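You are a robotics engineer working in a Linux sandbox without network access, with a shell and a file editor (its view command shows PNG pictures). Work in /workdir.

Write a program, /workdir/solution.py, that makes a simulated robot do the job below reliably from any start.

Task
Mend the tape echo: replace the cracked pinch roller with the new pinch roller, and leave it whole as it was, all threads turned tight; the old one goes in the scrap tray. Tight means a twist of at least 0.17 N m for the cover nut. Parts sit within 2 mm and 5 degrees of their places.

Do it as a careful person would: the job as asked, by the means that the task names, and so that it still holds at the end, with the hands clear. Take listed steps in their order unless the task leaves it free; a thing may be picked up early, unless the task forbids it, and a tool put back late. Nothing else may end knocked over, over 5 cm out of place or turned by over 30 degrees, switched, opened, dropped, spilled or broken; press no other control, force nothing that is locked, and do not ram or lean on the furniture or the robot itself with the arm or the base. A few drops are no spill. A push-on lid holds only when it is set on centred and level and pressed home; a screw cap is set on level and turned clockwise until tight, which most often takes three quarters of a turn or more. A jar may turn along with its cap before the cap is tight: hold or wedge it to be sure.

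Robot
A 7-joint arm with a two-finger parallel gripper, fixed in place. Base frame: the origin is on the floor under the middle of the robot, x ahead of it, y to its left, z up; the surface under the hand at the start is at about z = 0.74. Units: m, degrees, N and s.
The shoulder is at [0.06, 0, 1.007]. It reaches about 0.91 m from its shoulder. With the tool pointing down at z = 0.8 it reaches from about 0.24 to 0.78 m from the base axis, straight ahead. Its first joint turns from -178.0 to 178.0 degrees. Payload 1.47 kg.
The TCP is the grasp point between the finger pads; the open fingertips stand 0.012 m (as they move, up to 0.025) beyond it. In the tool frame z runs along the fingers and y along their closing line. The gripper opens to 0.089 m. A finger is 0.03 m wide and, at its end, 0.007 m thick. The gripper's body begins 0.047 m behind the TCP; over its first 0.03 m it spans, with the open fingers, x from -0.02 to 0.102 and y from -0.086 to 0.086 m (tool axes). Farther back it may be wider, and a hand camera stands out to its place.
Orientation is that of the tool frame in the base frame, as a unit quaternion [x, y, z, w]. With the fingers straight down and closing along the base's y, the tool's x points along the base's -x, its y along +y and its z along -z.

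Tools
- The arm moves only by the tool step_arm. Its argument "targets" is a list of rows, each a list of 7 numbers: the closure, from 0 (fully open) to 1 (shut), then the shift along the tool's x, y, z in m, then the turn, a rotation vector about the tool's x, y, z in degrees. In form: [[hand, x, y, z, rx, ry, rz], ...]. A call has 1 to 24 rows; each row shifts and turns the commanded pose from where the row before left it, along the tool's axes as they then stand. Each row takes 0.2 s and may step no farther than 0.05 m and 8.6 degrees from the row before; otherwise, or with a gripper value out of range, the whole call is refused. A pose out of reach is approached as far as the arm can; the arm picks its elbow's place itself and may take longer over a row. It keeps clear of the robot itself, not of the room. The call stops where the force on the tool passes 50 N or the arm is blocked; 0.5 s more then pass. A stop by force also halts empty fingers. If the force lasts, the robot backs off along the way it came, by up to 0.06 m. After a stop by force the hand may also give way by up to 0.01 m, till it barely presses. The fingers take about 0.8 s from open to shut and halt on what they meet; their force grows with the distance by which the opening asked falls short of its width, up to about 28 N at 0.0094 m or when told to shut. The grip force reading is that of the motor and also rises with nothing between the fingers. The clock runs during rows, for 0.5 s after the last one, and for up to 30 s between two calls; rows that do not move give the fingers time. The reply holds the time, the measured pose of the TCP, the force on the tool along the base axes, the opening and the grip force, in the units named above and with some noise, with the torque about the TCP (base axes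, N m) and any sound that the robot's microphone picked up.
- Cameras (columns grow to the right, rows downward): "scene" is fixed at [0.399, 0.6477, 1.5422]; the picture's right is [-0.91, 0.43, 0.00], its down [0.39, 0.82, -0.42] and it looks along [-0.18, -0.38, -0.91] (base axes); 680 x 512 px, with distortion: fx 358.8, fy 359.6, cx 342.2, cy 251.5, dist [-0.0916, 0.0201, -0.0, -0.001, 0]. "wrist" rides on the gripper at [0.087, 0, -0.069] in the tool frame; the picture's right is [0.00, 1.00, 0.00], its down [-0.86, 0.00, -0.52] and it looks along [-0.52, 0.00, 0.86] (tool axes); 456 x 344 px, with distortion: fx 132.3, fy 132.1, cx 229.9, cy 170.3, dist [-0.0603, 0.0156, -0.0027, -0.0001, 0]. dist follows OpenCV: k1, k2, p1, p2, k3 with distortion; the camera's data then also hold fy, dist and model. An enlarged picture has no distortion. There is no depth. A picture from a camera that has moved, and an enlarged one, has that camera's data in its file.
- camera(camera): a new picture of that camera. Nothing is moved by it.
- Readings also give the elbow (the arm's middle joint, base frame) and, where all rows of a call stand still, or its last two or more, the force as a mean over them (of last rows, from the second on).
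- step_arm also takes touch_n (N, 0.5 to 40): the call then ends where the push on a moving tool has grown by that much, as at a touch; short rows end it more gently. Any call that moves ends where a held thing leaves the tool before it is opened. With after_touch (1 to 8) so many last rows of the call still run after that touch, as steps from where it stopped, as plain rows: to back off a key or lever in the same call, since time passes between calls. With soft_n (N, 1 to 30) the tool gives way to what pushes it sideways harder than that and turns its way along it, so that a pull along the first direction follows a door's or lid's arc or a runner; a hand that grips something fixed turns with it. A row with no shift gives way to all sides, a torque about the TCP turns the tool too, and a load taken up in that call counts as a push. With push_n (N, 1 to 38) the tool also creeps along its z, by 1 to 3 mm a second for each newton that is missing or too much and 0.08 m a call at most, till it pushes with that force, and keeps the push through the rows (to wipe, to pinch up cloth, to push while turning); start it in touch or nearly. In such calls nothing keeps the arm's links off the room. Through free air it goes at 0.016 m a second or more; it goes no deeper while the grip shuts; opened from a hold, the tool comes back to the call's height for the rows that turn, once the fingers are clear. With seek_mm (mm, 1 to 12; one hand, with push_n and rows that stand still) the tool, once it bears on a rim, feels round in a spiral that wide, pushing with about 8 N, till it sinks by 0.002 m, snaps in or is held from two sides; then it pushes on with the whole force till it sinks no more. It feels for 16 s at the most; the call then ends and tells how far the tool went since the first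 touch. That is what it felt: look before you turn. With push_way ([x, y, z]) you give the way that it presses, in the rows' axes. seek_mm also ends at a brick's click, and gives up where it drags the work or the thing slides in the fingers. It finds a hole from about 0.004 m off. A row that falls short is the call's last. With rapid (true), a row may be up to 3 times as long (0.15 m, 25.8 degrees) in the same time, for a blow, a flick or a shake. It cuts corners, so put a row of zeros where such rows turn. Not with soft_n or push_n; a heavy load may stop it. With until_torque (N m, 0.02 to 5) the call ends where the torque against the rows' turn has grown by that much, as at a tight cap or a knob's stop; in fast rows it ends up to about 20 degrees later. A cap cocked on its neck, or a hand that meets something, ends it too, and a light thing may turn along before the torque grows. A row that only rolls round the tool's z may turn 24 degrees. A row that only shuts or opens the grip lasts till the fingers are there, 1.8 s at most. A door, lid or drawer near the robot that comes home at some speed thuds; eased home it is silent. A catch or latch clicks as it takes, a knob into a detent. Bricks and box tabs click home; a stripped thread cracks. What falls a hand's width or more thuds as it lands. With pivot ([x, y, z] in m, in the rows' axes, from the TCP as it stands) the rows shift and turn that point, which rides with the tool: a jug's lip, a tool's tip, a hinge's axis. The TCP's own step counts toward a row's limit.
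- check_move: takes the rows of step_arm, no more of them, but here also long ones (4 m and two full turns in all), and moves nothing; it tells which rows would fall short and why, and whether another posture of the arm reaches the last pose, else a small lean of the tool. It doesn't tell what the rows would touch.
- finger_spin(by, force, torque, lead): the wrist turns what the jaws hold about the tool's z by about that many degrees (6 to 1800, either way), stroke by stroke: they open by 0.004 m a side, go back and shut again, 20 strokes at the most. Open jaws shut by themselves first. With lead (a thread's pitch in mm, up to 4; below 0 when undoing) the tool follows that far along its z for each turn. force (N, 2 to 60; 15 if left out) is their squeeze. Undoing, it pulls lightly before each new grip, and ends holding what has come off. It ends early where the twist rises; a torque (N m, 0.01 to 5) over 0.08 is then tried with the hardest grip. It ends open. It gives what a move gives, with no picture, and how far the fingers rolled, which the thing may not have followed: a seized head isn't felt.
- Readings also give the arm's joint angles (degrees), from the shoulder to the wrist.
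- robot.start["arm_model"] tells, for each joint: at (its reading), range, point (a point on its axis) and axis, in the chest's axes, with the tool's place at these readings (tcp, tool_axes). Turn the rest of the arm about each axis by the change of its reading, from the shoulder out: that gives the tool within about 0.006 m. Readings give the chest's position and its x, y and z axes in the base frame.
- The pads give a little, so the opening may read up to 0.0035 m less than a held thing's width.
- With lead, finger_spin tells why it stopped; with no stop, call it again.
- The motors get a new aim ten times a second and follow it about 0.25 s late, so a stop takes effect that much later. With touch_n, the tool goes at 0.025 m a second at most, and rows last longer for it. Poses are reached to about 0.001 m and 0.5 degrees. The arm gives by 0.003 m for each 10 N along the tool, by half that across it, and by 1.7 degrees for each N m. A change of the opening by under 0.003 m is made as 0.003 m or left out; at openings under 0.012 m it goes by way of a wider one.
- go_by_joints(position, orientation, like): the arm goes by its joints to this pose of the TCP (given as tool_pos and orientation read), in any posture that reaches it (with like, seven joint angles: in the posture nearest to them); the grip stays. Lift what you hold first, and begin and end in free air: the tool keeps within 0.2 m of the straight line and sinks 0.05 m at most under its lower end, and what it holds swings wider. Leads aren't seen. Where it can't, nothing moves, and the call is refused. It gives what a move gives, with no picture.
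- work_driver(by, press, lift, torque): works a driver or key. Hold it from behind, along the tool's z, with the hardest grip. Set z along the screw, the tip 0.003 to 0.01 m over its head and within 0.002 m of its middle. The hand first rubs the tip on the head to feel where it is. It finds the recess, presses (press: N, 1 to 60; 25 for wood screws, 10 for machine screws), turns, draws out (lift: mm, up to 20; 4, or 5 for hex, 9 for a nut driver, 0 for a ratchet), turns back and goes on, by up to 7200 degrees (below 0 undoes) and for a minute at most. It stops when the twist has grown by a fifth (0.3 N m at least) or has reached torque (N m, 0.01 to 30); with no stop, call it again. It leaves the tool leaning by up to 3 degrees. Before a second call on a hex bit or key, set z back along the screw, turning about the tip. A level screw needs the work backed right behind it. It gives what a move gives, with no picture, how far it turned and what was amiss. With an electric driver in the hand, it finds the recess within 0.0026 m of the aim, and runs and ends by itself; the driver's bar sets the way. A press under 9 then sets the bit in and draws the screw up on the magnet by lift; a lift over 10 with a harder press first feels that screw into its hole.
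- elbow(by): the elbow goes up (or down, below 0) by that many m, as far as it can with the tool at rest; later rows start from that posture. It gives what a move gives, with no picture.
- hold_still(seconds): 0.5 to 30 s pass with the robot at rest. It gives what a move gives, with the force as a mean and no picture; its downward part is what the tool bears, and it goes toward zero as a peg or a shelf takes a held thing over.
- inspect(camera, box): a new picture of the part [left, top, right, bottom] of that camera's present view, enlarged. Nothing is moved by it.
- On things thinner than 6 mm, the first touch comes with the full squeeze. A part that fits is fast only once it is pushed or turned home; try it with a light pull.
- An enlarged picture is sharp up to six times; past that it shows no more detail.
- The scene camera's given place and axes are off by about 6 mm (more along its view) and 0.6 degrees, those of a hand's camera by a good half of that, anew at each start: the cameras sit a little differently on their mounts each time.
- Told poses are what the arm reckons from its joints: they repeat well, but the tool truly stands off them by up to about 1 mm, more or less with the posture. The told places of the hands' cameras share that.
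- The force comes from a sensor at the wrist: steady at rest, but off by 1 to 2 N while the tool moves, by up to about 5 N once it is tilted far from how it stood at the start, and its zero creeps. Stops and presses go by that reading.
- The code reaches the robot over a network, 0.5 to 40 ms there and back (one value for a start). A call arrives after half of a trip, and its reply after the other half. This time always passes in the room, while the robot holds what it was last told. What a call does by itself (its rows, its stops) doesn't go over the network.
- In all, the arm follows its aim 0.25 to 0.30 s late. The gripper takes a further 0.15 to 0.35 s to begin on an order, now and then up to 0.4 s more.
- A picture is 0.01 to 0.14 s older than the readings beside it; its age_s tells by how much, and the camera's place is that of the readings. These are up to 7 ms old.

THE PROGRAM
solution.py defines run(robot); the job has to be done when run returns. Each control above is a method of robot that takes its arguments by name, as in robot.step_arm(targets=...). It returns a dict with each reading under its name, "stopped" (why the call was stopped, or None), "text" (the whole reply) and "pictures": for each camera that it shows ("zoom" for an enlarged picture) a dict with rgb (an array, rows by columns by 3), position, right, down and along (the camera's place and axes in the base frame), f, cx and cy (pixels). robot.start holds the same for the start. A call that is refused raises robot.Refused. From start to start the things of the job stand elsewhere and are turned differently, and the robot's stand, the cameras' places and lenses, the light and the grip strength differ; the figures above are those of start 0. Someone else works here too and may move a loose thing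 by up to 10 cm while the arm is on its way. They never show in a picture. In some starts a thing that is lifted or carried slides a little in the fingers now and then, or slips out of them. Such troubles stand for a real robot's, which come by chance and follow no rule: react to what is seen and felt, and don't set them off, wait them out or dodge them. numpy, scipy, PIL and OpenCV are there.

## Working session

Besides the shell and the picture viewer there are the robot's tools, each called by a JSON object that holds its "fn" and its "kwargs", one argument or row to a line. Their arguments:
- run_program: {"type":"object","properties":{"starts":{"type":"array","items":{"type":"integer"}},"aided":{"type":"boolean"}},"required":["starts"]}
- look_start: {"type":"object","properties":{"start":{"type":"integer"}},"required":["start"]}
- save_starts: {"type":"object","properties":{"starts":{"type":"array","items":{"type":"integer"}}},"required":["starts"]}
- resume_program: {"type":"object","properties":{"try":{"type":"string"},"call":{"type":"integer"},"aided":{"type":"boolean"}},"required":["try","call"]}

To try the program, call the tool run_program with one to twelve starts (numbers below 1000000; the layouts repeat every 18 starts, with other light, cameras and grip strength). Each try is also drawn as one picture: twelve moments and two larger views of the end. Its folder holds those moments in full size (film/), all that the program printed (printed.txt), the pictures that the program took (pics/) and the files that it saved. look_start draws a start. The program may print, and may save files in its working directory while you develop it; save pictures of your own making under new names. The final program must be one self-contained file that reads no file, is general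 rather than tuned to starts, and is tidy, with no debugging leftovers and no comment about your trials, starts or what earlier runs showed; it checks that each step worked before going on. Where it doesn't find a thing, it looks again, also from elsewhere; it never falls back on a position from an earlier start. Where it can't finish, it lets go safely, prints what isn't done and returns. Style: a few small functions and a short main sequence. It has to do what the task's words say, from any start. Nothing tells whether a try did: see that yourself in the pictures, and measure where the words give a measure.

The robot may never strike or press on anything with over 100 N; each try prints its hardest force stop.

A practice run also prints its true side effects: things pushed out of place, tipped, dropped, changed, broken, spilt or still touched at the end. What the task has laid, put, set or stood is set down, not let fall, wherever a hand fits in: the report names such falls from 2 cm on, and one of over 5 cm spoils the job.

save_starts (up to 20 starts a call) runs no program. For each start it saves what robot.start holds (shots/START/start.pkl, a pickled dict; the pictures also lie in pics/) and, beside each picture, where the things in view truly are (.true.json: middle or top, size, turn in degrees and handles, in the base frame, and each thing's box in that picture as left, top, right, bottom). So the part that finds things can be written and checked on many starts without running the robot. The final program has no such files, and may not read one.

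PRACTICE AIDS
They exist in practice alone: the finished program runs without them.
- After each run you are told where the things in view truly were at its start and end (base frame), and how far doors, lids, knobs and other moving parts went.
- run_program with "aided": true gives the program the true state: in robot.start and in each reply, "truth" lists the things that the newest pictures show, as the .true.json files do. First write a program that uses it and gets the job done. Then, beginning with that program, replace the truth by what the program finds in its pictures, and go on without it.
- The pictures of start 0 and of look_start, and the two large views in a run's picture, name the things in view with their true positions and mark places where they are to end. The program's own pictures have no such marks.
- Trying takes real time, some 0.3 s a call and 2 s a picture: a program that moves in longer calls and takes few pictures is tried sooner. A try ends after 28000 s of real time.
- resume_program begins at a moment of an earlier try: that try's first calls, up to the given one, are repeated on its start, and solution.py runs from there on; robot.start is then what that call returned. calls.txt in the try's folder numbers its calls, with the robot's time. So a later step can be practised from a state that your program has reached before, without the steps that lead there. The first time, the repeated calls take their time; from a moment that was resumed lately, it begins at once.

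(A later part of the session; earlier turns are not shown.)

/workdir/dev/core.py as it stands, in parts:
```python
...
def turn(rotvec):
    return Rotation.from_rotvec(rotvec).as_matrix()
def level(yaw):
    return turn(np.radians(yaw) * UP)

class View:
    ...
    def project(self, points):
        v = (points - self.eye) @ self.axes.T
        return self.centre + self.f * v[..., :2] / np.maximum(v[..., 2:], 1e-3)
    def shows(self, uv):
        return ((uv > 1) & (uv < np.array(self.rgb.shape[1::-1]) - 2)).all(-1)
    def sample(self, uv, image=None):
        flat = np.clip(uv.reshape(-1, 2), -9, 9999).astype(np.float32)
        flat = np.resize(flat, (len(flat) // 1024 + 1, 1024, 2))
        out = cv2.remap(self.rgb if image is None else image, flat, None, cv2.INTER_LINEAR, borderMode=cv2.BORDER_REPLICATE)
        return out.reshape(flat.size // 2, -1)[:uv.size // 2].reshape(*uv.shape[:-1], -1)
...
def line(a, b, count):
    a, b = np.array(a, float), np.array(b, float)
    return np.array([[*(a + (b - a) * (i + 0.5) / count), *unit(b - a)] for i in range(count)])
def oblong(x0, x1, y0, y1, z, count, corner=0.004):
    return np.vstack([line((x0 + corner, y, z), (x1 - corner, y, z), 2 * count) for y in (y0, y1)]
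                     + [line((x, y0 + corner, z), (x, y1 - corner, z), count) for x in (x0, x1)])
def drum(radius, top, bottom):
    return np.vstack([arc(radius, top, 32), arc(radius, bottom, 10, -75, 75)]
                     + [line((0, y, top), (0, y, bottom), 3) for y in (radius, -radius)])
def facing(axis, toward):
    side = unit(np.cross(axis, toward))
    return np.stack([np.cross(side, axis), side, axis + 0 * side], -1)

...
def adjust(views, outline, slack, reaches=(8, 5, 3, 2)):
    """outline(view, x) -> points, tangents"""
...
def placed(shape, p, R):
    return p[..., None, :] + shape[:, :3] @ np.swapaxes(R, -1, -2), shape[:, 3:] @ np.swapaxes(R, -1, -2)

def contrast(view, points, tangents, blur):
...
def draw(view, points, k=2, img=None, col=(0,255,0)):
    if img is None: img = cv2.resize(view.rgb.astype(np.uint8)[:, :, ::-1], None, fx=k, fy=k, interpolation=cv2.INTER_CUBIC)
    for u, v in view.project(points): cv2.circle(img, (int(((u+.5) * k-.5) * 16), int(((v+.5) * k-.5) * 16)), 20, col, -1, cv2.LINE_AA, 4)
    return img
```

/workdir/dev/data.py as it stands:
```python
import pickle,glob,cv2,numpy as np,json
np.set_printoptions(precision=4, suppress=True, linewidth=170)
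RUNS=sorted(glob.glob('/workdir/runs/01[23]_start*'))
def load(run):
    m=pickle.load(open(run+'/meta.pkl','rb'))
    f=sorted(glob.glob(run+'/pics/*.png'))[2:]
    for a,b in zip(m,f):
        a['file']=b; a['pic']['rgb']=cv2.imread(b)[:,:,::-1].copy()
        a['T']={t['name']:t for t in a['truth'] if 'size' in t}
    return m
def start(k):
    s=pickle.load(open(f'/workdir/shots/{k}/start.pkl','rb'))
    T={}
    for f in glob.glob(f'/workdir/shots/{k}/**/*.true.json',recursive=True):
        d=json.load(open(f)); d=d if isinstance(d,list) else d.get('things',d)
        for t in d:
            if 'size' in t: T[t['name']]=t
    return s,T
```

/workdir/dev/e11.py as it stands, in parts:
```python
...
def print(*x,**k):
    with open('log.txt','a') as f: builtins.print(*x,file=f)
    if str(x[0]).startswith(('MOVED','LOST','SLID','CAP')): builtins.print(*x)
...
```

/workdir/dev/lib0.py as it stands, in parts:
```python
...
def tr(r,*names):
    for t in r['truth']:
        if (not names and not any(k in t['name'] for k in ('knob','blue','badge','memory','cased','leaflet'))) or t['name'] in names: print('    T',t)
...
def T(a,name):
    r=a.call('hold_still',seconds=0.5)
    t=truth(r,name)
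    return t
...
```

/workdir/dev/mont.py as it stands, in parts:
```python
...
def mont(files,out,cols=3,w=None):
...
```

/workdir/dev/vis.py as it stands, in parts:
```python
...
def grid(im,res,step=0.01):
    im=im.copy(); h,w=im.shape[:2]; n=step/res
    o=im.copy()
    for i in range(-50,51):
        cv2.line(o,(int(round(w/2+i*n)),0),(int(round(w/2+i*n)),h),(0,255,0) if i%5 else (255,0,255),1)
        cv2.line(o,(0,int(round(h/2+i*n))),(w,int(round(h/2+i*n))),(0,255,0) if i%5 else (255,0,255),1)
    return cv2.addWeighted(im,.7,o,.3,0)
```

View /workdir/dev/a.png

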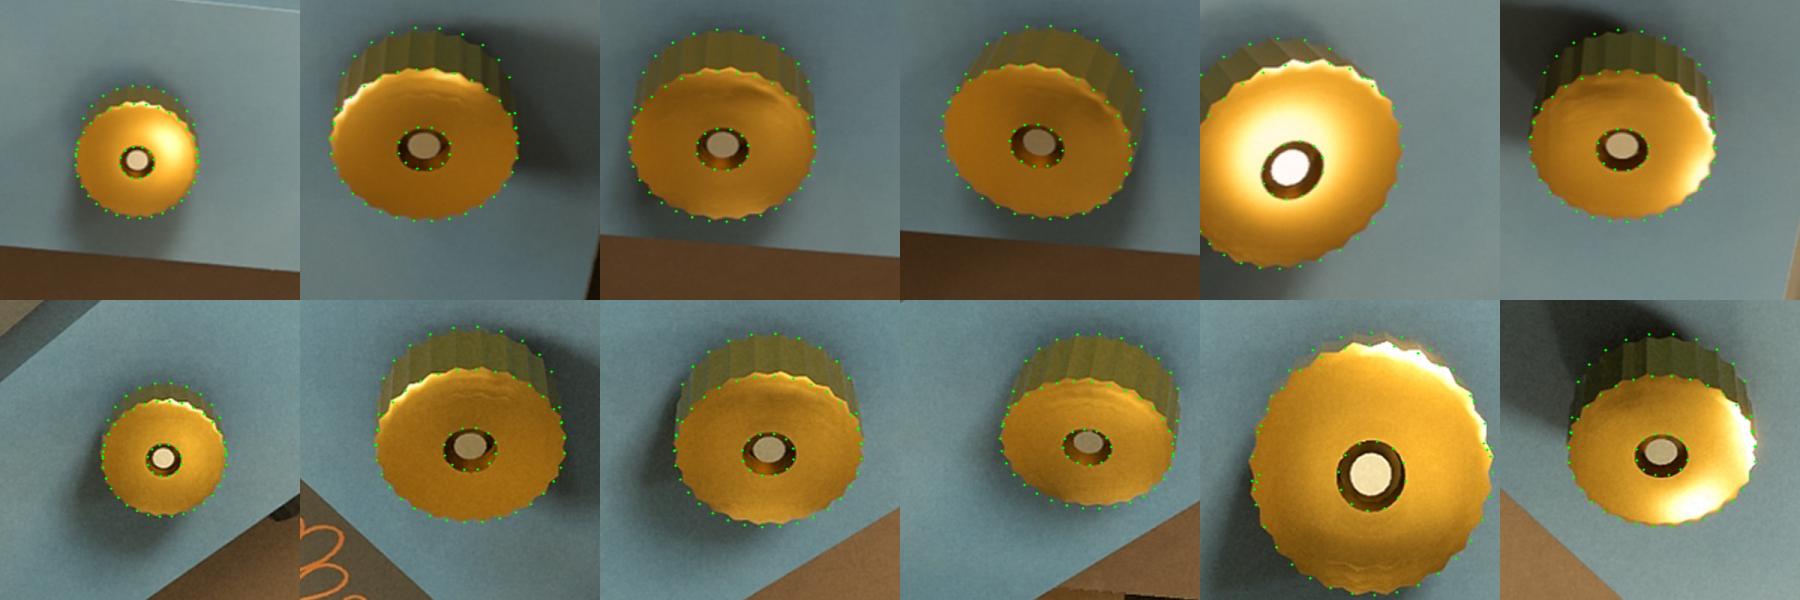

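```bash
cd /workdir; cat > dev/t2.py <<'E'
import sys; sys.path.insert(0,'/workdir/dev')
from data import *; from core import *; from mont import mont
cal=pickle.load(open('/workdir/dev/cal.pkl','rb'))
SH={'cover nut':np.vstack([drum(0.0118,0.007,-0.003),arc(0.0033,0.007,12)]),
'roller cap':np.vstack([drum(0.0093,0.0055,-0.0055),arc(0.0068,0.0055,16)]),
'new pinch roller':np.vstack([drum(0.0115,0.007,-0.007),arc(0.0052,0.007,16),arc(0.0032,0.007,12)])}
SH['cracked pinch roller']=SH['new pinch roller']
ims=[]
for run in RUNS:
    m=load(run); print(run[-10:]); 
    for a in m:
        kind,_,name=a['tag'].partition(' ')
        if name not in SH or name not in a['T'] or kind not in ('near','carried'): continue
        v=View(a['pic'],cal[run][:6]); P0=np.array(a['T'][name]['centre']); S=SH[name]
        g=np.mgrid[-5:6,-5:6,0:1].reshape(3,-1).T*0.001+P0
        s=contrast(v,*placed(S,g,facing(UP,v.eye-g)),0.001*v.f/np.linalg.norm(v.eye-P0)*0.7); p=g[np.argmax(s)]
        R=a['R']
        def out(v,x): return placed(S,p+R@x[:3],facing(turn(R[:,1]*x[3])@UP,v.eye-p))
        x,q,r,w=adjust([v],out,[.005,.005,.003,.05] if kind!='near' else [.005,.005,1e-4,1e-4]); P=p+R@x[:3]
        print('  %-28s'%a['tag'],'c %.2f q %.2f'%(s.max(),q),'err',((P-P0)*1000).round(1),'tilt %.1f (%d)'%(np.degrees(x[3]),a['T'][name]['tilt']),'tool',(R.T@(P-a['tool'])*1000).round(1) if kind!='near' else '')
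        if run in RUNS[:3]:
            u=v.project(P).astype(int)*2; im=draw(v,out(v,x)[0]); im=cv2.copyMakeBorder(im,200,200,200,200,0); ims.append(im[u[1]+50:u[1]+350,u[0]+50:u[0]+350])
mont(ims,'/workdir/dev/a.png',7,260)
E
python3 dev/t2.py | head -64
```

```text
012_start1
  carried cover nut            c 0.67 q 0.62 err [-1.  -2.6 -1.6] tilt 0.3 (1) tool [-3.   1.6 22.7]
  near roller cap              c 0.79 q 0.69 err [ 0.7 -1.8 -0. ] tilt -0.0 (0) tool 
  carried roller cap           c 0.66 q 0.65 err [-0.8 -1.3 -2.2] tilt 2.6 (0) tool [ 0.4  1.4 23.5]
  near cracked pinch roller    c 0.51 q 0.73 err [ 0.6 -1.4 -0. ] tilt -0.0 (0) tool 
  carried cracked pinch roller c 0.65 q 0.78 err [-0.3 -2.1 -1.4] tilt -0.3 (1) tool [-1.6  1.3 21.4]
  near new pinch roller        c 0.70 q 0.82 err [ 0.6 -2.  -0. ] tilt -0.0 (0) tool 
  carried new pinch roller     c 0.61 q 0.70 err [ 0.4 -1.6 -0.5] tilt -0.7 (0) tool [ 0.6  1.1 20.6]
  near roller cap              c 0.74 q 0.63 err [-0.  -1.9 -0. ] tilt -0.0 (0) tool 
  carried roller cap           c 0.65 q 0.66 err [-0.7 -1.3 -1.5] tilt 3.0 (0) tool [-1.   1.4 23.6]
  near cover nut               c 0.78 q 0.65 err [ 1.2 -1.6 -0. ] tilt 0.0 (0) tool 
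  carried cover nut            c 0.60 q 0.59 err [ 0.1 -4.5 -3. ] tilt -0.2 (1) tool [-3.1  0.4 23.3]
012_start3
  carried cover nut            c 0.61 q 0.53 err [ 1.4  0.6 -0.9] tilt 0.8 (1) tool [-1.5  1.3 18.9]
  near roller cap              c 0.73 q 0.73 err [ 0.4  1.3 -0. ] tilt 0.0 (0) tool 
  carried roller cap           c 0.53 q 0.66 err [-0.4  0.7 -0.6] tilt 0.1 (1) tool [-0.3 -0.5 22.6]
  near cracked pinch roller    c 0.52 q 0.76 err [ 0.5  1.2 -0. ] tilt -0.0 (0) tool 
  carried cracked pinch roller c 0.64 q 0.80 err [ 0.4  0.2 -0.3] tilt -0.2 (0) tool [ 0.6 -0.2 20.7]
  near new pinch roller        c 0.74 q 0.85 err [ 1.2  1.7 -0. ] tilt -0.0 (0) tool 
  carried new pinch roller     c 0.79 q 0.82 err [ 0.1 -0.2 -1.4] tilt -0.2 (0) tool [ 1.1  0.1 20.6]
  near roller cap              c 0.74 q 0.73 err [ 1.   1.6 -0. ] tilt -0.0 (0) tool 
  carried roller cap           c 0.52 q 0.70 err [ 0.1  0.2 -1.8] tilt 0.2 (0) tool [ 0.4 -0.4 23.2]
  near cover nut               c 0.82 q 0.70 err [ 0.4  0.7 -0. ] tilt -0.0 (0) tool 
  carried cover nut            c 0.64 q 0.71 err [ 2.7 -0.9 -2.4] tilt 1.0 (1) tool [-2.2  1.8 22.6]
012_start5
  carried cover nut            c 0.55 q 0.55 err [ 1.7 -2.2 -2.8] tilt -0.2 (1) tool [-1.5  1.1 23.4]
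  near roller cap              c 0.74 q 0.64 err [ 1.1 -0.2 -0. ] tilt -0.0 (0) tool 
  carried roller cap           c 0.54 q 0.51 err [0.8 1.8 0.8] tilt 2.0 (0) tool [ 1.9 -1.4 19.7]
  near cracked pinch roller    c 0.59 q 0.73 err [ 1.1  0.2 -0. ] tilt -0.0 (0) tool 
  carried cracked pinch roller c 0.66 q 0.77 err [ 0.9 -0.9 -0.5] tilt -0.7 (1) tool [-1.8  0.3 20.5]
  near new pinch roller        c 0.73 q 0.81 err [ 1.3 -0.1 -0. ] tilt -0.0 (0) tool 
  carried new pinch roller     c 0.59 q 0.72 err [ 0.7 -1.2 -1. ] tilt -0.3 (0) tool [-1.   0.  21.3]
  near roller cap              c 0.66 q 0.57 err [ 1.7 -0.4 -0. ] tilt -0.0 (0) tool 
  carried roller cap           c 0.57 q 0.64 err [ 0.3 -1.7 -1.3] tilt 3.0 (0) tool [-0.5 -0.1 23.8]
  near cover nut               c 0.79 q 0.67 err [ 1.   0.7 -0. ] tilt 0.0 (0) tool 
  carried cover nut            c 0.57 q 0.65 err [ 4.2 -1.7 -3.4] tilt -0.4 (0) tool [-3.8  1.6 23.3]
013_start2
  carried cover nut            c 0.56 q 0.56 err [ 0.7 -1.1 -1.9] tilt -0.1 (1) tool [-0.2  0.7 20.6]
  near roller cap              c 0.77 q 0.68 err [-0.4  0.4 -0. ] tilt -0.0 (0) tool 
  carried roller cap           c 0.52 q 0.63 err [-1.6  1.6 -1.2] tilt 2.5 (0) tool [-2.  -1.  22.9]
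  near cracked pinch roller    c 0.54 q 0.73 err [-0.5  0.6 -0. ] tilt -0.0 (0) tool 
  carried cracked pinch roller c 0.65 q 0.78 err [-0.2  0.3 -0.7] tilt -0.4 (1) tool [-0.5 -0.7 20.7]
  near new pinch roller        c 0.74 q 0.84 err [0.2 0.9 0. ] tilt -0.0 (0) tool 
  near new pinch roller        c 0.68 q 0.77 err [-0.2  1.  -0. ] tilt -0.0 (0) tool 
  carried new pinch roller     c 0.67 q 0.66 err [-0.7  1.5 -0.7] tilt -0.9 (1) tool [-1.4 -1.  20.3]
  near roller cap              c 0.76 q 0.63 err [ 0.1  0.7 -0. ] tilt -0.0 (0) tool 
  carried roller cap           c 0.55 q 0.63 err [-0.8  2.1 -0.9] tilt 3.2 (1) tool [-0.7 -1.  21.8]
  near cover nut               c 0.76 q 0.68 err [ 0.2  0.3 -0. ] tilt -0.0 (0) tool 
  carried cover nut            c 0.62 q 0.65 err [-1.7 -1.7 -2.1] tilt 0.3 (0) tool [-1.6  0.1 22.1]
013_start4
  carried cover nut            c 0.65 q 0.69 err [ 3.9 -0.1 -2.1] tilt 0.7 (1) tool [-4.3  0.9 20.7]
  near roller cap              c 0.74 q 0.67 err [ 2.1 -0.4 -0. ] tilt -0.0 (0) tool 
  carried roller cap           c 0.54 q 0.57 err [ 0.4 -0.6 -2.2] tilt 0.3 (0) tool [-0.   1.3 23.5]
  near cracked pinch roller    c 0.52 q 0.74 err [ 1.8 -0.4  0. ] tilt -0.0 (0) tool 
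  carried cracked pinch roller c 0.66 q 0.78 err [ 2.3 -0.4  0.3] tilt -1.1 (0) tool [-0.1  2.4 20.3]
  near new pinch roller        c 0.68 q 0.83 err [ 2.2  0.4 -0. ] tilt -0.0 (0) tool 
  carried new pinch roller     c 0.66 q 0.80 err [ 1.2 -0.5 -0.3] tilt -0.5 (1) tool [ 1.2  1.3 21.5]
  near roller cap              c 0.73 q 0.61 err [1.9 0.3 0. ] tilt 0.0 (0) tool 
  carried roller cap           c 0.59 q 0.70 err [ 1.  -0.9 -1. ] tilt 3.6 (0) tool [ 0.3  1.4 21.5]
  near cover nut               c 0.78 q 0.60 err [ 1.7  0.4 -0. ] tilt 0.0 (0) tool 
  carried cover nut            c 0.66 q 0.63 err [ 3.4 -1.6 -1.8] tilt 0.5 (0) tool [-3.4  1.8 21.6]
013_start6
  carried cover nut            c 0.62 q 0.68 err [-0.3 -0.4 -2.1] tilt 0.1 (1) tool [-1.4 -0.5 20.3]
  near roller cap              c 0.79 q 0.69 err [-0.8  0.2  0. ] tilt -0.0 (0) tool Exception ignored on flushing sys.stdout:
BrokenPipeError: [Errno 32] Broken pipe
```

View /workdir/dev/a.png

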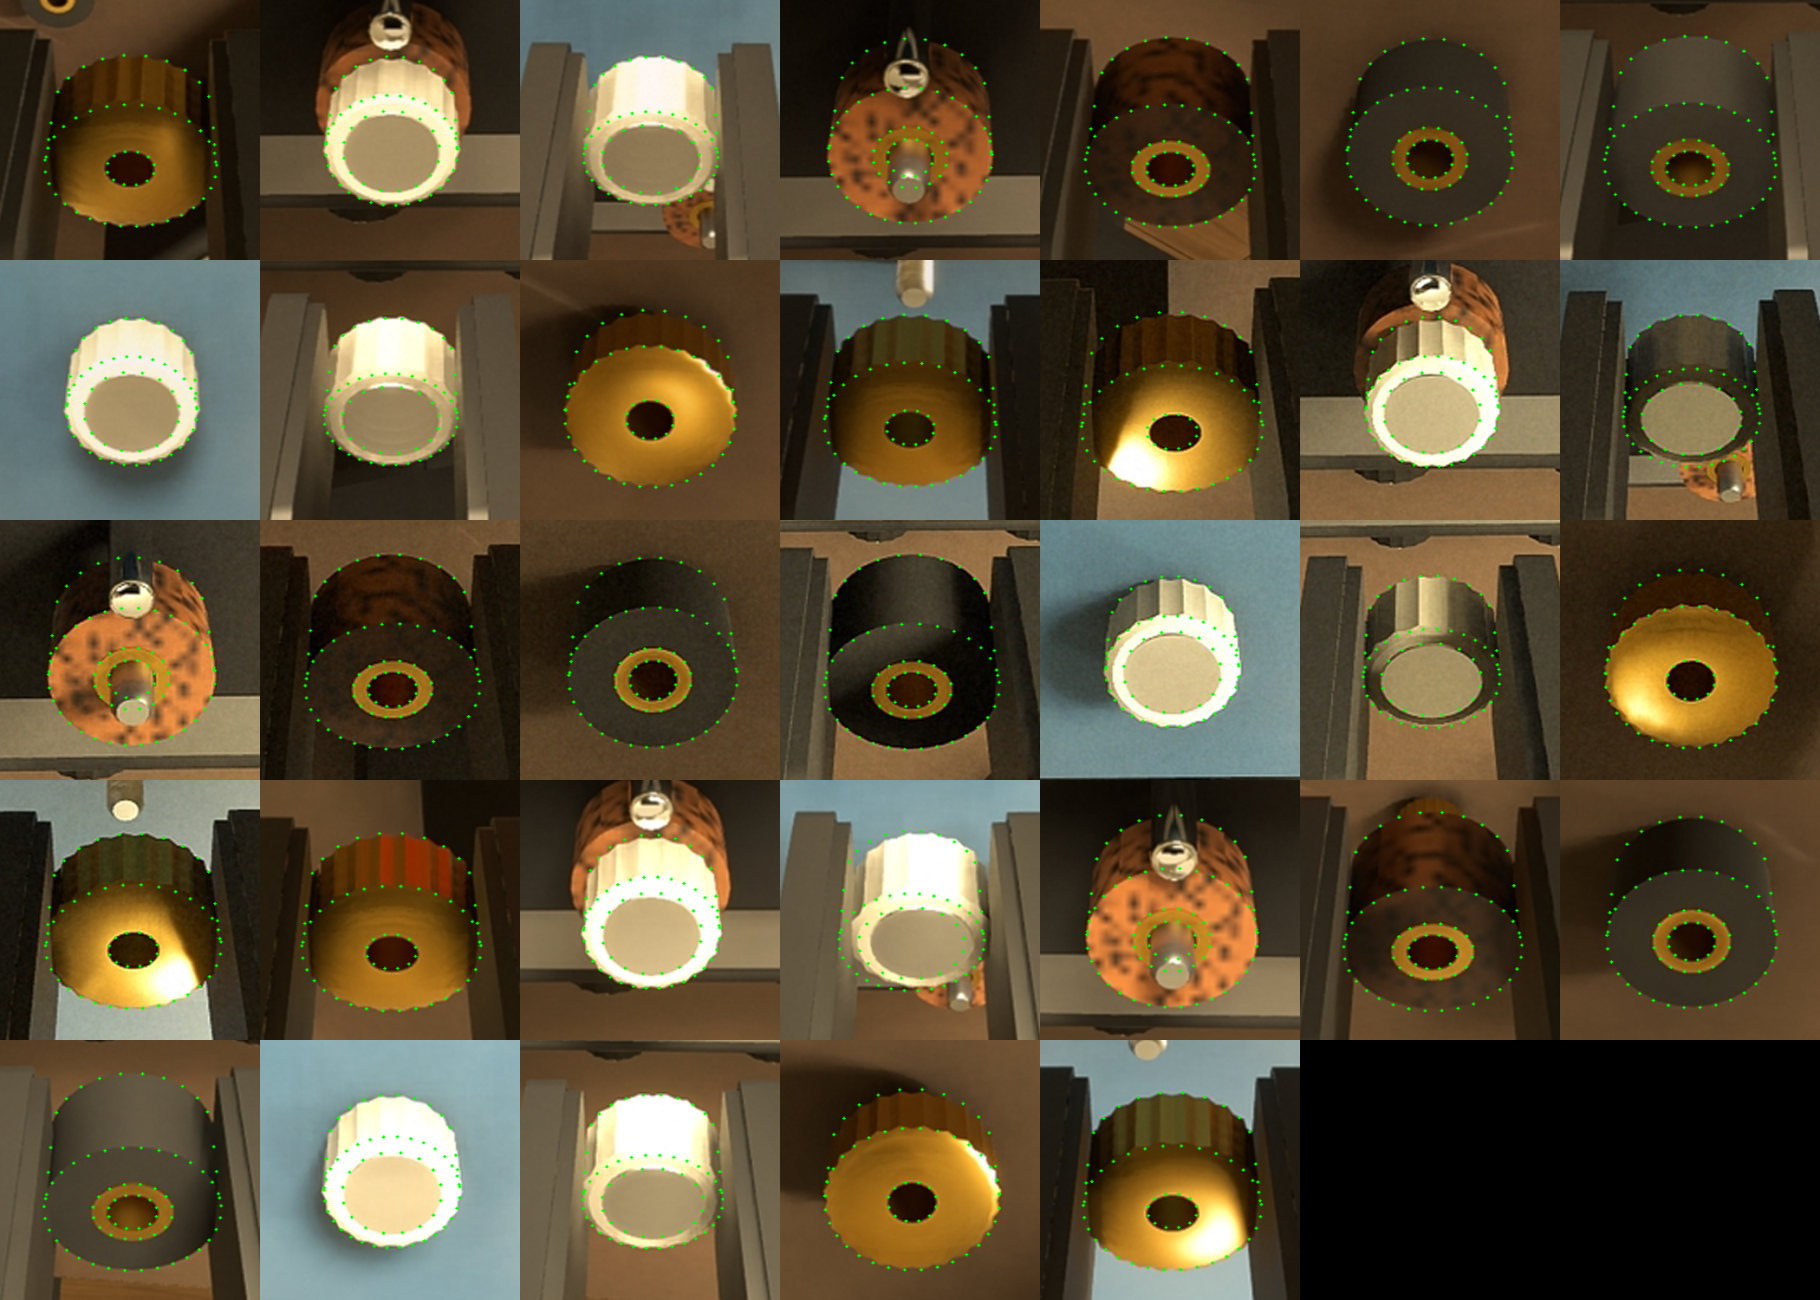

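```bash
cd /workdir; cat > dev/t3.py <<'E'
import sys; sys.path.insert(0,'/workdir/dev')
from data import *; from core import *; from mont import mont
cal=pickle.load(open('/workdir/dev/cal.pkl','rb'))
def ring(r,z,n): return arc(r,z,n)
def body(r,r2,t,b): return np.vstack([arc(r,t,32),arc(r2,b,10,-75,75)]+[line((0,y,t),(0,y,b),3) for y in (r2,-r2)])
F={'cover nut':(lambda d:np.vstack([body(d[0],d[0],d[1],d[2]),arc(d[3],d[1],12)]),[0.0116,0.007,-0.003,0.0033]),
'roller cap':(lambda d:np.vstack([body(d[0],d[0],d[1],d[2]),arc(d[3],d[4],16)]),[0.0093,0.005,-0.0055,0.0068,0.0055]),
'new pinch roller':(lambda d:np.vstack([body(d[0],d[0],d[1],d[2]),arc(d[3],d[4],16),arc(d[5],d[4],12)]),[0.0115,0.007,-0.007,0.0052,0.007,0.0032])}
F['cracked pinch roller']=F['new pinch roller']
acc={}
for run in RUNS:
    m=load(run); ys=[]; tr=[]
    a=m[0]; cam=View(a['pic']); C=a['R'].T@cam.axes.T; off=a['R'].T@(cam.eye-a['tool'])
    for a in m:
        kind,_,name=a['tag'].partition(' ')
        if name not in F or name not in a['T'] or kind not in ('near','carried','gripped','lifted','above'): continue
        v=View(a['pic'],cal[run][:6]); P0=np.array(a['T'][name]['centre']); f,d0=F[name]; S=f(d0)
        tcp=v.told[0]-a['R']@[0.087,0,-0.069]
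        g=np.mgrid[-5:6,-5:6,0:1].reshape(3,-1).T*0.001+P0
        s=contrast(v,*placed(S,g,facing(UP,v.eye-g)),0.001*v.f/np.linalg.norm(v.eye-P0)*0.7); p=g[np.argmax(s)]
        def out(v,x): return placed(f(d0+x[2:]),p+[x[0],x[1],0],facing(UP,v.eye-p))
        sl=np.r_[.005,.005,[0.001]*len(d0)]; sl[3 if name!='roller cap' else 6]=1e-6
        x,q,r,w=adjust([v],out,sl); P=p+[x[0],x[1],0]
        if a['T'][name]['tilt']<2: acc.setdefault((name,kind=='near'),[]).append(d0+x[2:])
        if kind!='near': ys.append((a['R'].T@(P-tcp))[1]*1000); tr.append((P0-tcp)[:2]*1000)
    print(run[-10:],'cam in tool',off*1000,'y',np.median(ys).round(2),np.std(ys).round(2),'truth-tcp',np.mean(tr,0).round(1))
for k,v in acc.items(): print(k,len(v),(np.median(v,0)*1000).round(2),(np.std(v,0)*1000).round(2))
E
python3 dev/t3.py
```

```text
012_start1 cam in tool [ 87.787    1.2685 -69.0742] y -0.11 0.16 truth-tcp [-0.5  2. ]
012_start3 cam in tool [ 88.379   -1.2512 -68.8152] y -0.03 0.52 truth-tcp [-0.9 -0.9]
012_start5 cam in tool [ 87.7012  -0.5632 -68.7393] y 0.19 0.35 truth-tcp [-1.3 -0.4]
013_start2 cam in tool [ 87.1654  -1.1812 -69.4376] y 0.17 0.59 truth-tcp [ 0.5 -0.6]
013_start4 cam in tool [ 87.696    1.3561 -69.3146] y 0.19 0.33 truth-tcp [-1.6  0.1]
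013_start6 cam in tool [ 86.6718  -1.4747 -69.247 ] y 0.16 0.2 truth-tcp [ 0.9 -1. ]
013_start7 cam in tool [ 88.1528   0.1027 -69.3066] y -0.15 0.19 truth-tcp [-1.2 -0.1]
013_start8 cam in tool [ 88.0185  -0.2402 -69.0953] y 0.12 0.24 truth-tcp [-0.2  0.1]
013_start9 cam in tool [ 87.453   -0.7006 -69.3745] y -0.1 0.36 truth-tcp [-0.2 -1. ]
('cover nut', False) 57 [11.46  7.   -2.7   3.26] [0.2  0.   0.46 0.08]
('roller cap', True) 18 [ 9.41  4.68 -5.18  6.69  5.5 ] [0.06 0.13 0.09 0.39 0.  ]
('roller cap', False) 61 [ 9.2   4.64 -5.58  6.76  5.5 ] [0.26 0.32 0.47 0.35 0.  ]
('cracked pinch roller', True) 9 [11.49  7.   -6.6   5.29  7.34  3.35] [0.04 0.   0.05 0.08 0.1  0.04]
('cracked pinch roller', False) 27 [11.39  7.   -6.63  5.23  7.28  3.27] [0.07 0.   0.1  0.03 0.04 0.03]
('new pinch roller', True) 11 [11.47  7.   -6.59  5.24  7.28  3.25] [0.04 0.   0.15 0.03 0.03 0.03]
('new pinch roller', False) 38 [11.39  7.   -6.56  5.24  7.28  3.26] [0.08 0.   0.23 0.03 0.03 0.03]
('cover nut', True) 8 [11.69  7.   -2.45  3.26] [0.04 0.   0.15 0.02]
```

```bash
cd /workdir; cat > dev/t4.py <<'E'
import sys; sys.path.insert(0,'/workdir/dev')
from data import *; from core import *; from mont import mont; from vis import grid
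cal=pickle.load(open('/workdir/dev/cal.pkl','rb'))
ims=[]
run=RUNS[3]; m=load(run); yaw=m[0]['T']['head cover']['yaw']; o=np.r_[cal[run][6:],0]
sel=[a for a in m if a['tag']=='cover'][:1]+[a for a in m if a['tag']=='open']+[a for a in m if a['tag']=='closed']
for a in sel:
    v=View(a['pic'],cal[run][:6]); res=0.00035
    X,Y=np.meshgrid(np.arange(-0.15,0.15,res),-np.arange(-0.125,0.125,res))
    P=np.stack([X,Y,0*X+0.806],-1)@level(yaw).T+o
    ims.append(grid(v.sample(v.project(P)).astype(np.uint8)[:,:,::-1].copy(),res))
mont(ims,'/workdir/dev/a.png',2)
E
python3 dev/t4.py
```

```text
(no output)
```

View /workdir/dev/a.png

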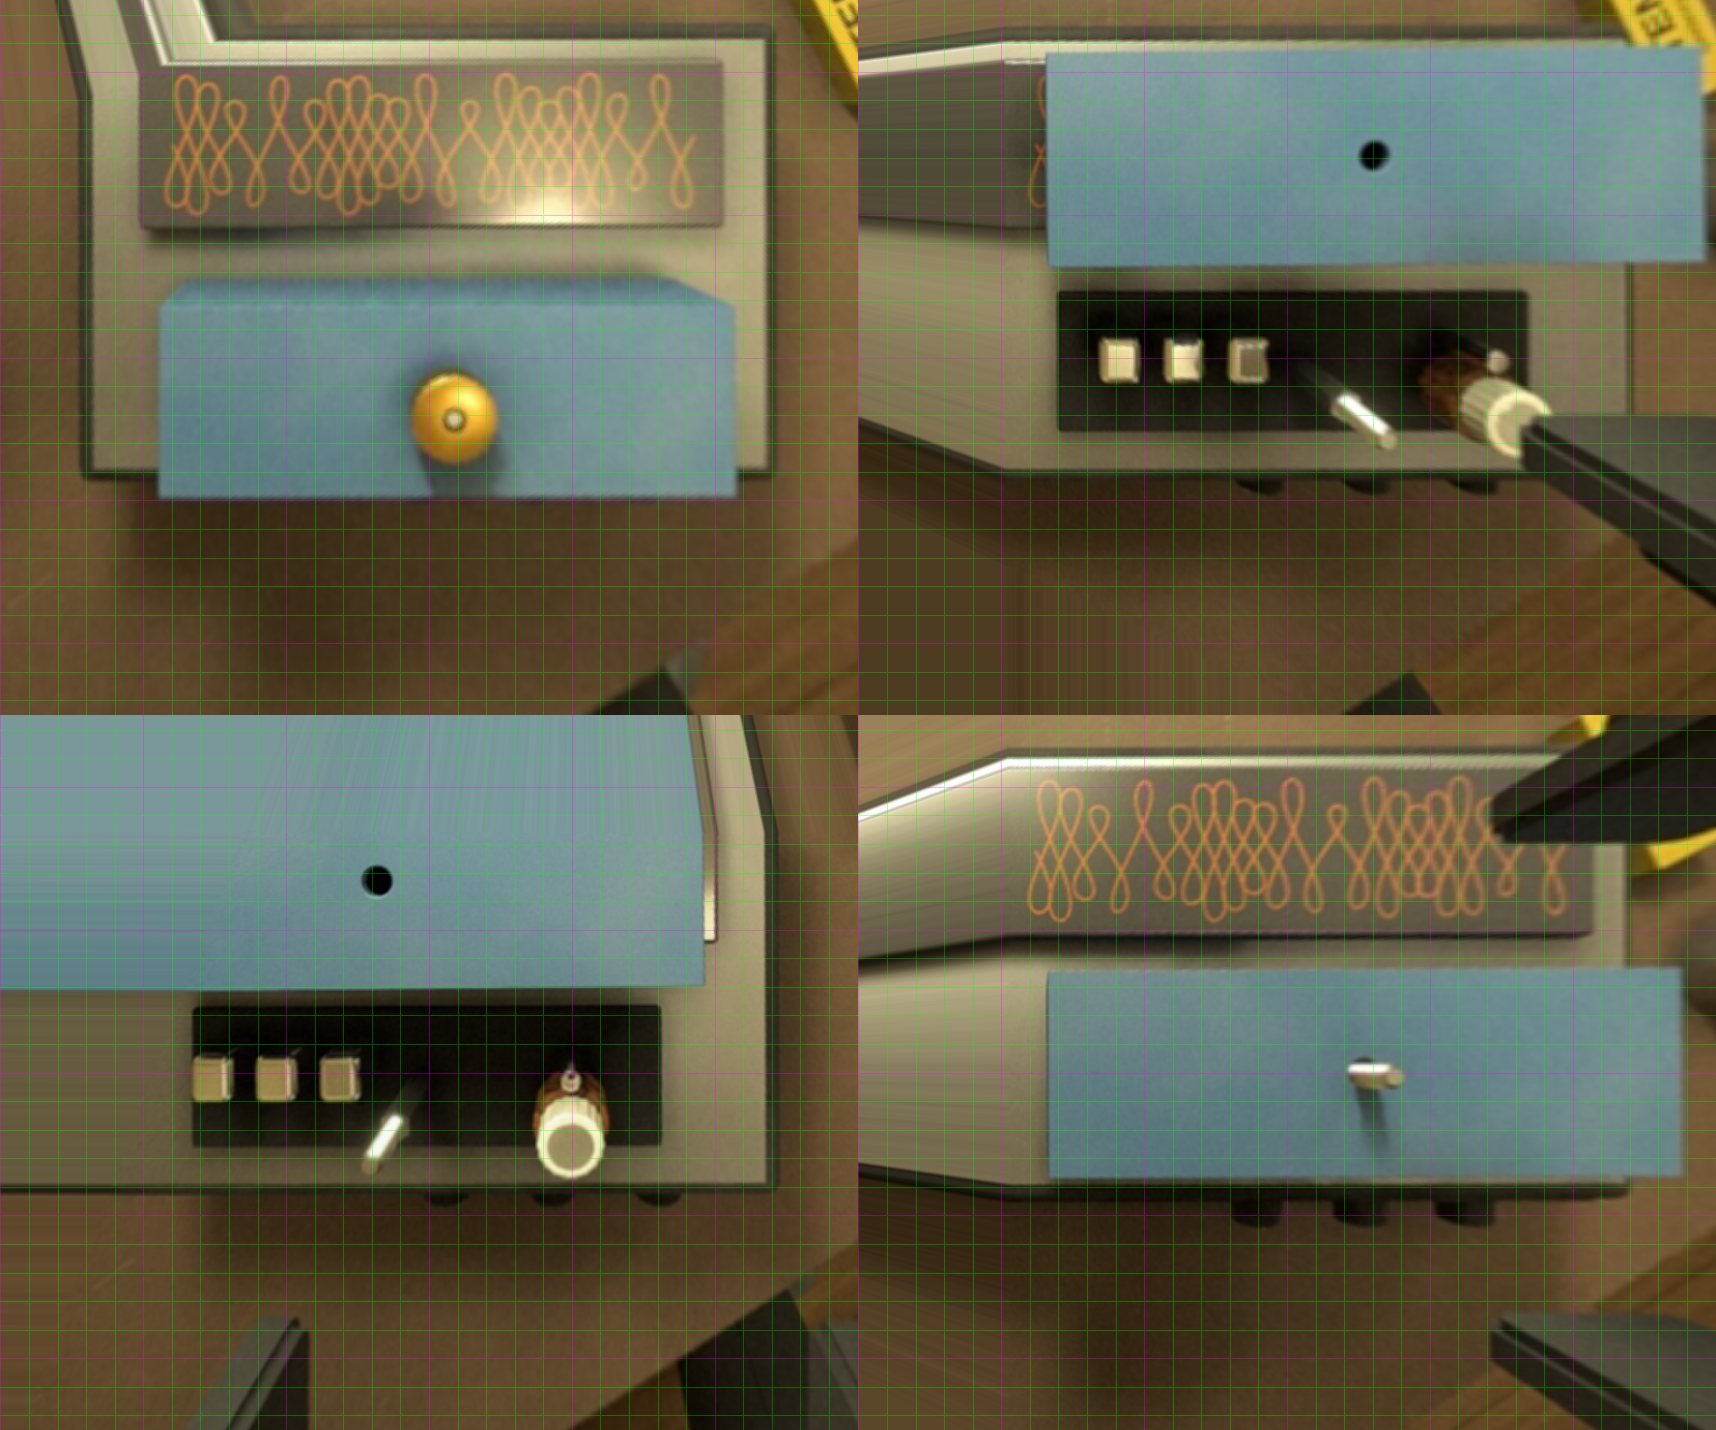

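```bash
cd /workdir; cat > dev/t5.py <<'E'
import sys; sys.path.insert(0,'/workdir/dev')
from data import *; from core import *; from mont import mont
cal=pickle.load(open('/workdir/dev/cal.pkl','rb'))
for run in RUNS:
    m=load(run); yaw=m[0]['T']['head cover']['yaw']; o=np.r_[cal[run][6:],0]
    vs=[View(a['pic'],cal[run][:6]) for a in m if a['tag']=='cover']
    d0=np.array([-.118,.118,-.039,.111,-.085,.085,-.028,.028,0.848,0.806,-.098,.098,.042,.098])
    def out(v,x):
        d=d0+x[1:]; return placed(np.vstack([oblong(*d[:4],d[9],12),oblong(*d[4:8],d[8],12),oblong(*d[10:14],0.814,6)]),o,level(yaw+x[0]))
    x,q,r,w=adjust(vs,out,[1]+[.002]*14,(5,3,2,2)); yaw+=x[0]
    print(run[-10:],'%.2f q %.2f'%(x[0],q),((d0+x[1:])*1000).round(1))
    vs=[View(a['pic'],cal[run][:6]) for a in m if a['tag']=='open']
    d0=np.array([-.081,.081,-.024,.024,0.808,0.05,-0.006])
    CAP=np.vstack([drum(0.0093,0.0047,-0.0053),arc(0.0068,0.0055,16)])
    def out(v,x):
        d=d0+x[3:]; R=level(yaw+x[0]); p=o+[x[1],x[2],0]; c=p+R@[d[5],d[6],0.836]
        a=placed(np.vstack([oblong(-.118,.118,-.039,.111,.806,12),oblong(*d[:4],d[4],12)]),p,R); b=placed(CAP,c,facing(UP,v.eye-c))
        return np.vstack([a[0],b[0]]),np.vstack([a[1],b[1]])
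    x,q,r,w=adjust(vs,out,[1]+[.002]*9,(8,5,3,2,2))
    print('           %.2f q %.2f'%(x[0],q),(x[1:3]*1000).round(1),((d0+x[3:])*1000).round(1))
E
python3 dev/t5.py
cat > dev/t6.py <<'E'
import sys; sys.path.insert(0,'/workdir/dev')
from data import *; from core import *
import matplotlib; matplotlib.use('Agg')
E
python3 dev/t6.py
```

```text
012_start1 0.12 q 0.68 [-118.8  118.6  -39.4  111.8  -84.9   84.7  -28.2   28.2  847.3  804.   -99.6   98.9   44.    98.6]
           0.03 q 0.69 [-0.1 -0. ] [-82.   81.4 -24.8  24.3 807.   50.   -5.9]
012_start3 0.37 q 0.66 [-118.3  118.2  -38.8  111.5  -84.6   84.4  -27.8   27.9  848.2  805.6  -98.    98.5   43.3   98.7]
           -0.04 q 0.64 [-0.3 -0.1] [-80.9  81.2 -24.1  25.3 809.   50.3  -5.5]
012_start5 0.29 q 0.67 [-118.2  118.2  -39.   111.5  -84.6   84.9  -27.9   28.2  847.7  804.9  -98.    98.9   40.6   98.9]
           -0.06 q 0.74 [-0.4  0.5] [-80.7  81.4 -24.3  24.3 808.7  50.5  -6.1]
013_start2 0.23 q 0.65 [-117.4  118.1  -39.2  111.1  -84.9   84.4  -28.    28.3  848.1  806.1  -99.3   99.4   42.4   98.7]
           -0.06 q 0.73 [0.1 0.2] [-80.3  81.1 -24.1  24.4 809.3  50.3  -6.1]
013_start4 0.25 q 0.67 [-118.4  118.   -39.3  111.6  -85.    85.7  -28.1   28.3  847.8  805.6  -99.    98.8   41.1   99.1]
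           0.07 q 0.72 [-0.3 -0. ] [-81.3  81.1 -24.3  24.6 808.8  50.1  -6. ]
013_start6 -0.10 q 0.65 [-117.5  117.9  -39.2  111.   -84.8   84.6  -27.9   28.2  847.9  806.   -99.    99.1   39.9   98.6]
           -0.02 q 0.69 [-0.2 -0. ] [-80.8  81.3 -24.2  24.6 808.5  50.2  -5.7]
013_start7 0.56 q 0.61 [-118.2  117.8  -39.   111.1  -85.2   84.9  -29.3   28.2  847.6  805.6  -98.5   99.1   41.5   98.9]
           -0.14 q 0.73 [ 0.1 -0.1] [-81.2  81.2 -24.4  24.5 809.1  50.2  -6.1]
013_start8 0.54 q 0.70 [-117.8  118.   -38.9  111.3  -84.7   85.   -28.4   28.2  847.4  805.3  -98.3   98.9   44.5   98.7]
           -0.03 q 0.75 [0.3 0.2] [-81.   81.3 -24.5  24.4 808.6  50.2  -6.2]
013_start9 -0.13 q 0.61 [-118.3  118.   -38.8  111.4  -84.6   84.4  -27.8   28.   848.6  805.6  -98.4   98.5   42.6   98.9]
           0.03 q 0.68 [-0.6  0.5] [-80.9  80.9 -24.   24.5 809.3  50.4  -6.2]Traceback (most recent call last):
  File "/workdir/dev/t6.py", line 3, in <module>
    import matplotlib; matplotlib.use('Agg')
    ^^^^^^^^^^^^^^^^^
ModuleNotFoundError: No module named 'matplotlib'
```

```bash
cd /workdir; cat > dev/t6.py <<'E'
import sys; sys.path.insert(0,'/workdir/dev')
from data import *; from core import *
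cal=pickle.load(open('/workdir/dev/cal.pkl','rb'))
S={}
def add(k,v,P):
    uv=v.project(P); ok=v.shows(uv)
    if ok.mean()<0.7: return
    c=np.median(v.sample(uv[ok]),0); S.setdefault(k,[]).append(c)
def ring(c,r,z): return c+arc(r,z,12)[:,:3]
def undist(pic):
    K=np.array([[pic['f'],0,pic['cx']],[0,pic['fy'],pic['cy']],[0,0,1]]); K2=K.copy(); K2[1,1]=pic['f']
    return dict(pic,rgb=cv2.undistort(pic['rgb'],K,np.array(pic['dist']),None,K2))
def collect(v,T,pre):
    for name,t in T.items():
        if 'centre' not in t: continue
        c=np.array(t['centre']); R=level(t['yaw'])
        if name=='head cover': add(pre+'cover',v,c+oblong(-.06,.06,-.015,.015,.021,3)[:,:3]@R.T)
        if name=='scrap tray': add(pre+'tray',v,c+oblong(-.025,.025,-.02,.02,0,3)[:,:3]@R.T); add(pre+'table',v,c+oblong(-.075,.075,-.07,.07,-.013,3)[:,:3]@R.T)
        if name=='cover nut' and (v.f>250): add(pre+'nut',v,ring(c,.007,.007))
for run in RUNS:
    for a in load(run):
        v=View(undist(a['pic']) if 'dist' in a['pic'] else a['pic'],cal[run][:6]); kind,_,name=a['tag'].partition(' ')
        if a['tag'] in ('survey','tile','cover','closed','tray','near head cover'): collect(v,a['T'],'')
        if kind=='near' and name in a['T'] and name!='head cover':
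            c=np.array(a['T'][name]['centre']); add(name,v,ring(c,.008 if name!='roller cap' else .003,.007))
        if a['tag']=='open':
            yaw=a['T']['head cover']['yaw']; o=np.r_[cal[run][6:],0]; add('deck',v,o+line((.09,-.03,.806),(.11,.02,.806),9)[:,:3]@level(yaw).T); add('plate',v,o+line((.0,.018,.809),(.075,.018,.809),9)[:,:3]@level(yaw).T)
for k in range(18):
    s,T=start(k); collect(View(undist(s['pictures']['scene'])),T,'S ')
for k,c in S.items():
    c=np.array(c); L=np.log(c+6); hsv=cv2.cvtColor((c/255).astype('f4')[None],cv2.COLOR_RGB2HSV)[0]
    f=lambda x,n=2:np.percentile(x,[0,10,50,90,100]).round(n)
    print('%-20s'%k,len(c),'R/G',f(L[:,0]-L[:,1]),'B/G',f(L[:,2]-L[:,1]),'V',f(c.max(1),0))
E
python3 dev/t6.py
```

```text
cover                72 R/G [-0.25 -0.2  -0.15 -0.09 -0.03] B/G [-0.11 -0.06 -0.02  0.02  0.05] V [ 86. 109. 131. 169. 214.]
tray                 37 R/G [0.1  0.95 1.16 1.23 1.29] B/G [-0.64 -0.6  -0.53 -0.41 -0.29] V [ 23. 136. 165. 211. 230.]
table                31 R/G [0.18 0.25 0.3  0.4  0.48] B/G [-0.54 -0.52 -0.47 -0.38 -0.33] V [ 59.  67.  88. 113. 129.]
nut                  27 R/G [0.09 0.22 0.32 0.37 0.59] B/G [-1.34 -1.28 -1.21 -0.88 -0.7 ] V [ 23. 153. 211. 253. 255.]
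deck                 18 R/G [0.05 0.09 0.11 0.14 0.15] B/G [-0.32 -0.31 -0.29 -0.26 -0.23] V [129. 140. 171. 244. 254.]
plate                18 R/G [0.09 0.1  0.14 0.2  0.24] B/G [-0.46 -0.4  -0.35 -0.29 -0.23] V [14. 15. 31. 50. 63.]
roller cap           18 R/G [-0.    0.07  0.11  0.15  0.15] B/G [-0.36 -0.36 -0.33 -0.27  0.  ] V [145. 157. 175. 251. 255.]
cracked pinch roller 9 R/G [0.47 0.49 0.51 0.53 0.56] B/G [-0.78 -0.72 -0.68 -0.65 -0.65] V [105. 125. 144. 200. 208.]
new pinch roller     11 R/G [0.06 0.09 0.11 0.16 0.17] B/G [-0.37 -0.35 -0.31 -0.26 -0.25] V [42. 51. 64. 77. 78.]
cover nut            9 R/G [0.31 0.32 0.37 0.42 0.45] B/G [-1.84 -1.6  -1.32 -1.22 -1.18] V [ 83. 119. 157. 172. 180.]
S cover              18 R/G [-0.18 -0.16 -0.11 -0.06 -0.  ] B/G [-0.1  -0.09 -0.05 -0.01  0.03] V [119. 134. 167. 178. 191.]
S nut                18 R/G [-0.17 -0.05  0.1   0.22  0.28] B/G [-0.88 -0.64 -0.39 -0.12 -0.08] V [130. 150. 181. 220. 250.]
S tray               7 R/G [0.51 0.71 0.91 1.15 1.2 ] B/G [-0.63 -0.57 -0.43 -0.34 -0.28] V [ 90. 112. 166. 190. 190.]
S table              7 R/G [0.25 0.27 0.3  0.33 0.35] B/G [-0.52 -0.52 -0.44 -0.4  -0.35] V [ 76.  79. 105. 112. 117.]
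```

```bash
cd /workdir; cat >> dev/data.py <<'E'
def undist(pic):
    if 'dist' not in pic: return pic
    K=np.array([[pic['f'],0,pic['cx']],[0,pic['fy'],pic['cy']],[0,0,1]]); K2=K.copy(); K2[1,1]=pic['f']
    return dict(pic,rgb=cv2.undistort(pic['rgb'],K,np.array(pic['dist']),None,K2))
E
cat > dev/t7.py <<'E'
import sys; sys.path.insert(0,'/workdir/dev')
from data import *; from core import *; from mont import mont
cal=pickle.load(open('/workdir/dev/cal.pkl','rb'))
ims=[]
for run in RUNS:
    m=load(run); a=m[0]; v=View(undist(a['pic']),cal[run][:6]); yaw=a['T']['head cover']['yaw']; o=np.r_[cal[run][6:],0]
    X,Y=np.meshgrid(np.arange(-0.5,0.4,0.004),-np.arange(-0.3,0.35,0.004))
    P=np.stack([X,Y,0*X+0.74],-1)@level(yaw).T+o; uv=v.project(P)
    im=v.sample(uv); ok=v.shows(uv)
    L=np.log(cv2.GaussianBlur(im,(0,0),1)+6); C=np.stack([L[...,0]-L[...,1],L[...,2]-L[...,1],L[...,1]],-1)
    ringm=(np.abs(X)>0.15)&(np.abs(X)<0.21)&(np.abs(Y-0.05)<0.1)&ok
    ref=np.median(C[ringm],0)
    d=C-ref
    vis=np.stack([128+d[...,1]*500,128+d[...,2]*100,128+d[...,0]*500],-1).clip(0,255).astype('u1')*ok[...,None]
    free=(np.hypot(d[...,0]/0.09,d[...,1]/0.11)<1)&(d[...,2]>-0.9)&(d[...,2]<0.55)&ok
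    o2=im[:,:,::-1].astype('u1')*ok[...,None]; o3=o2.copy(); o3[free]=(0,160,0)
    ims+=[o2,vis,o3]
mont(ims,'/workdir/dev/a.png',6,320)
E
python3 dev/t7.py
```

```text
(no output)
```

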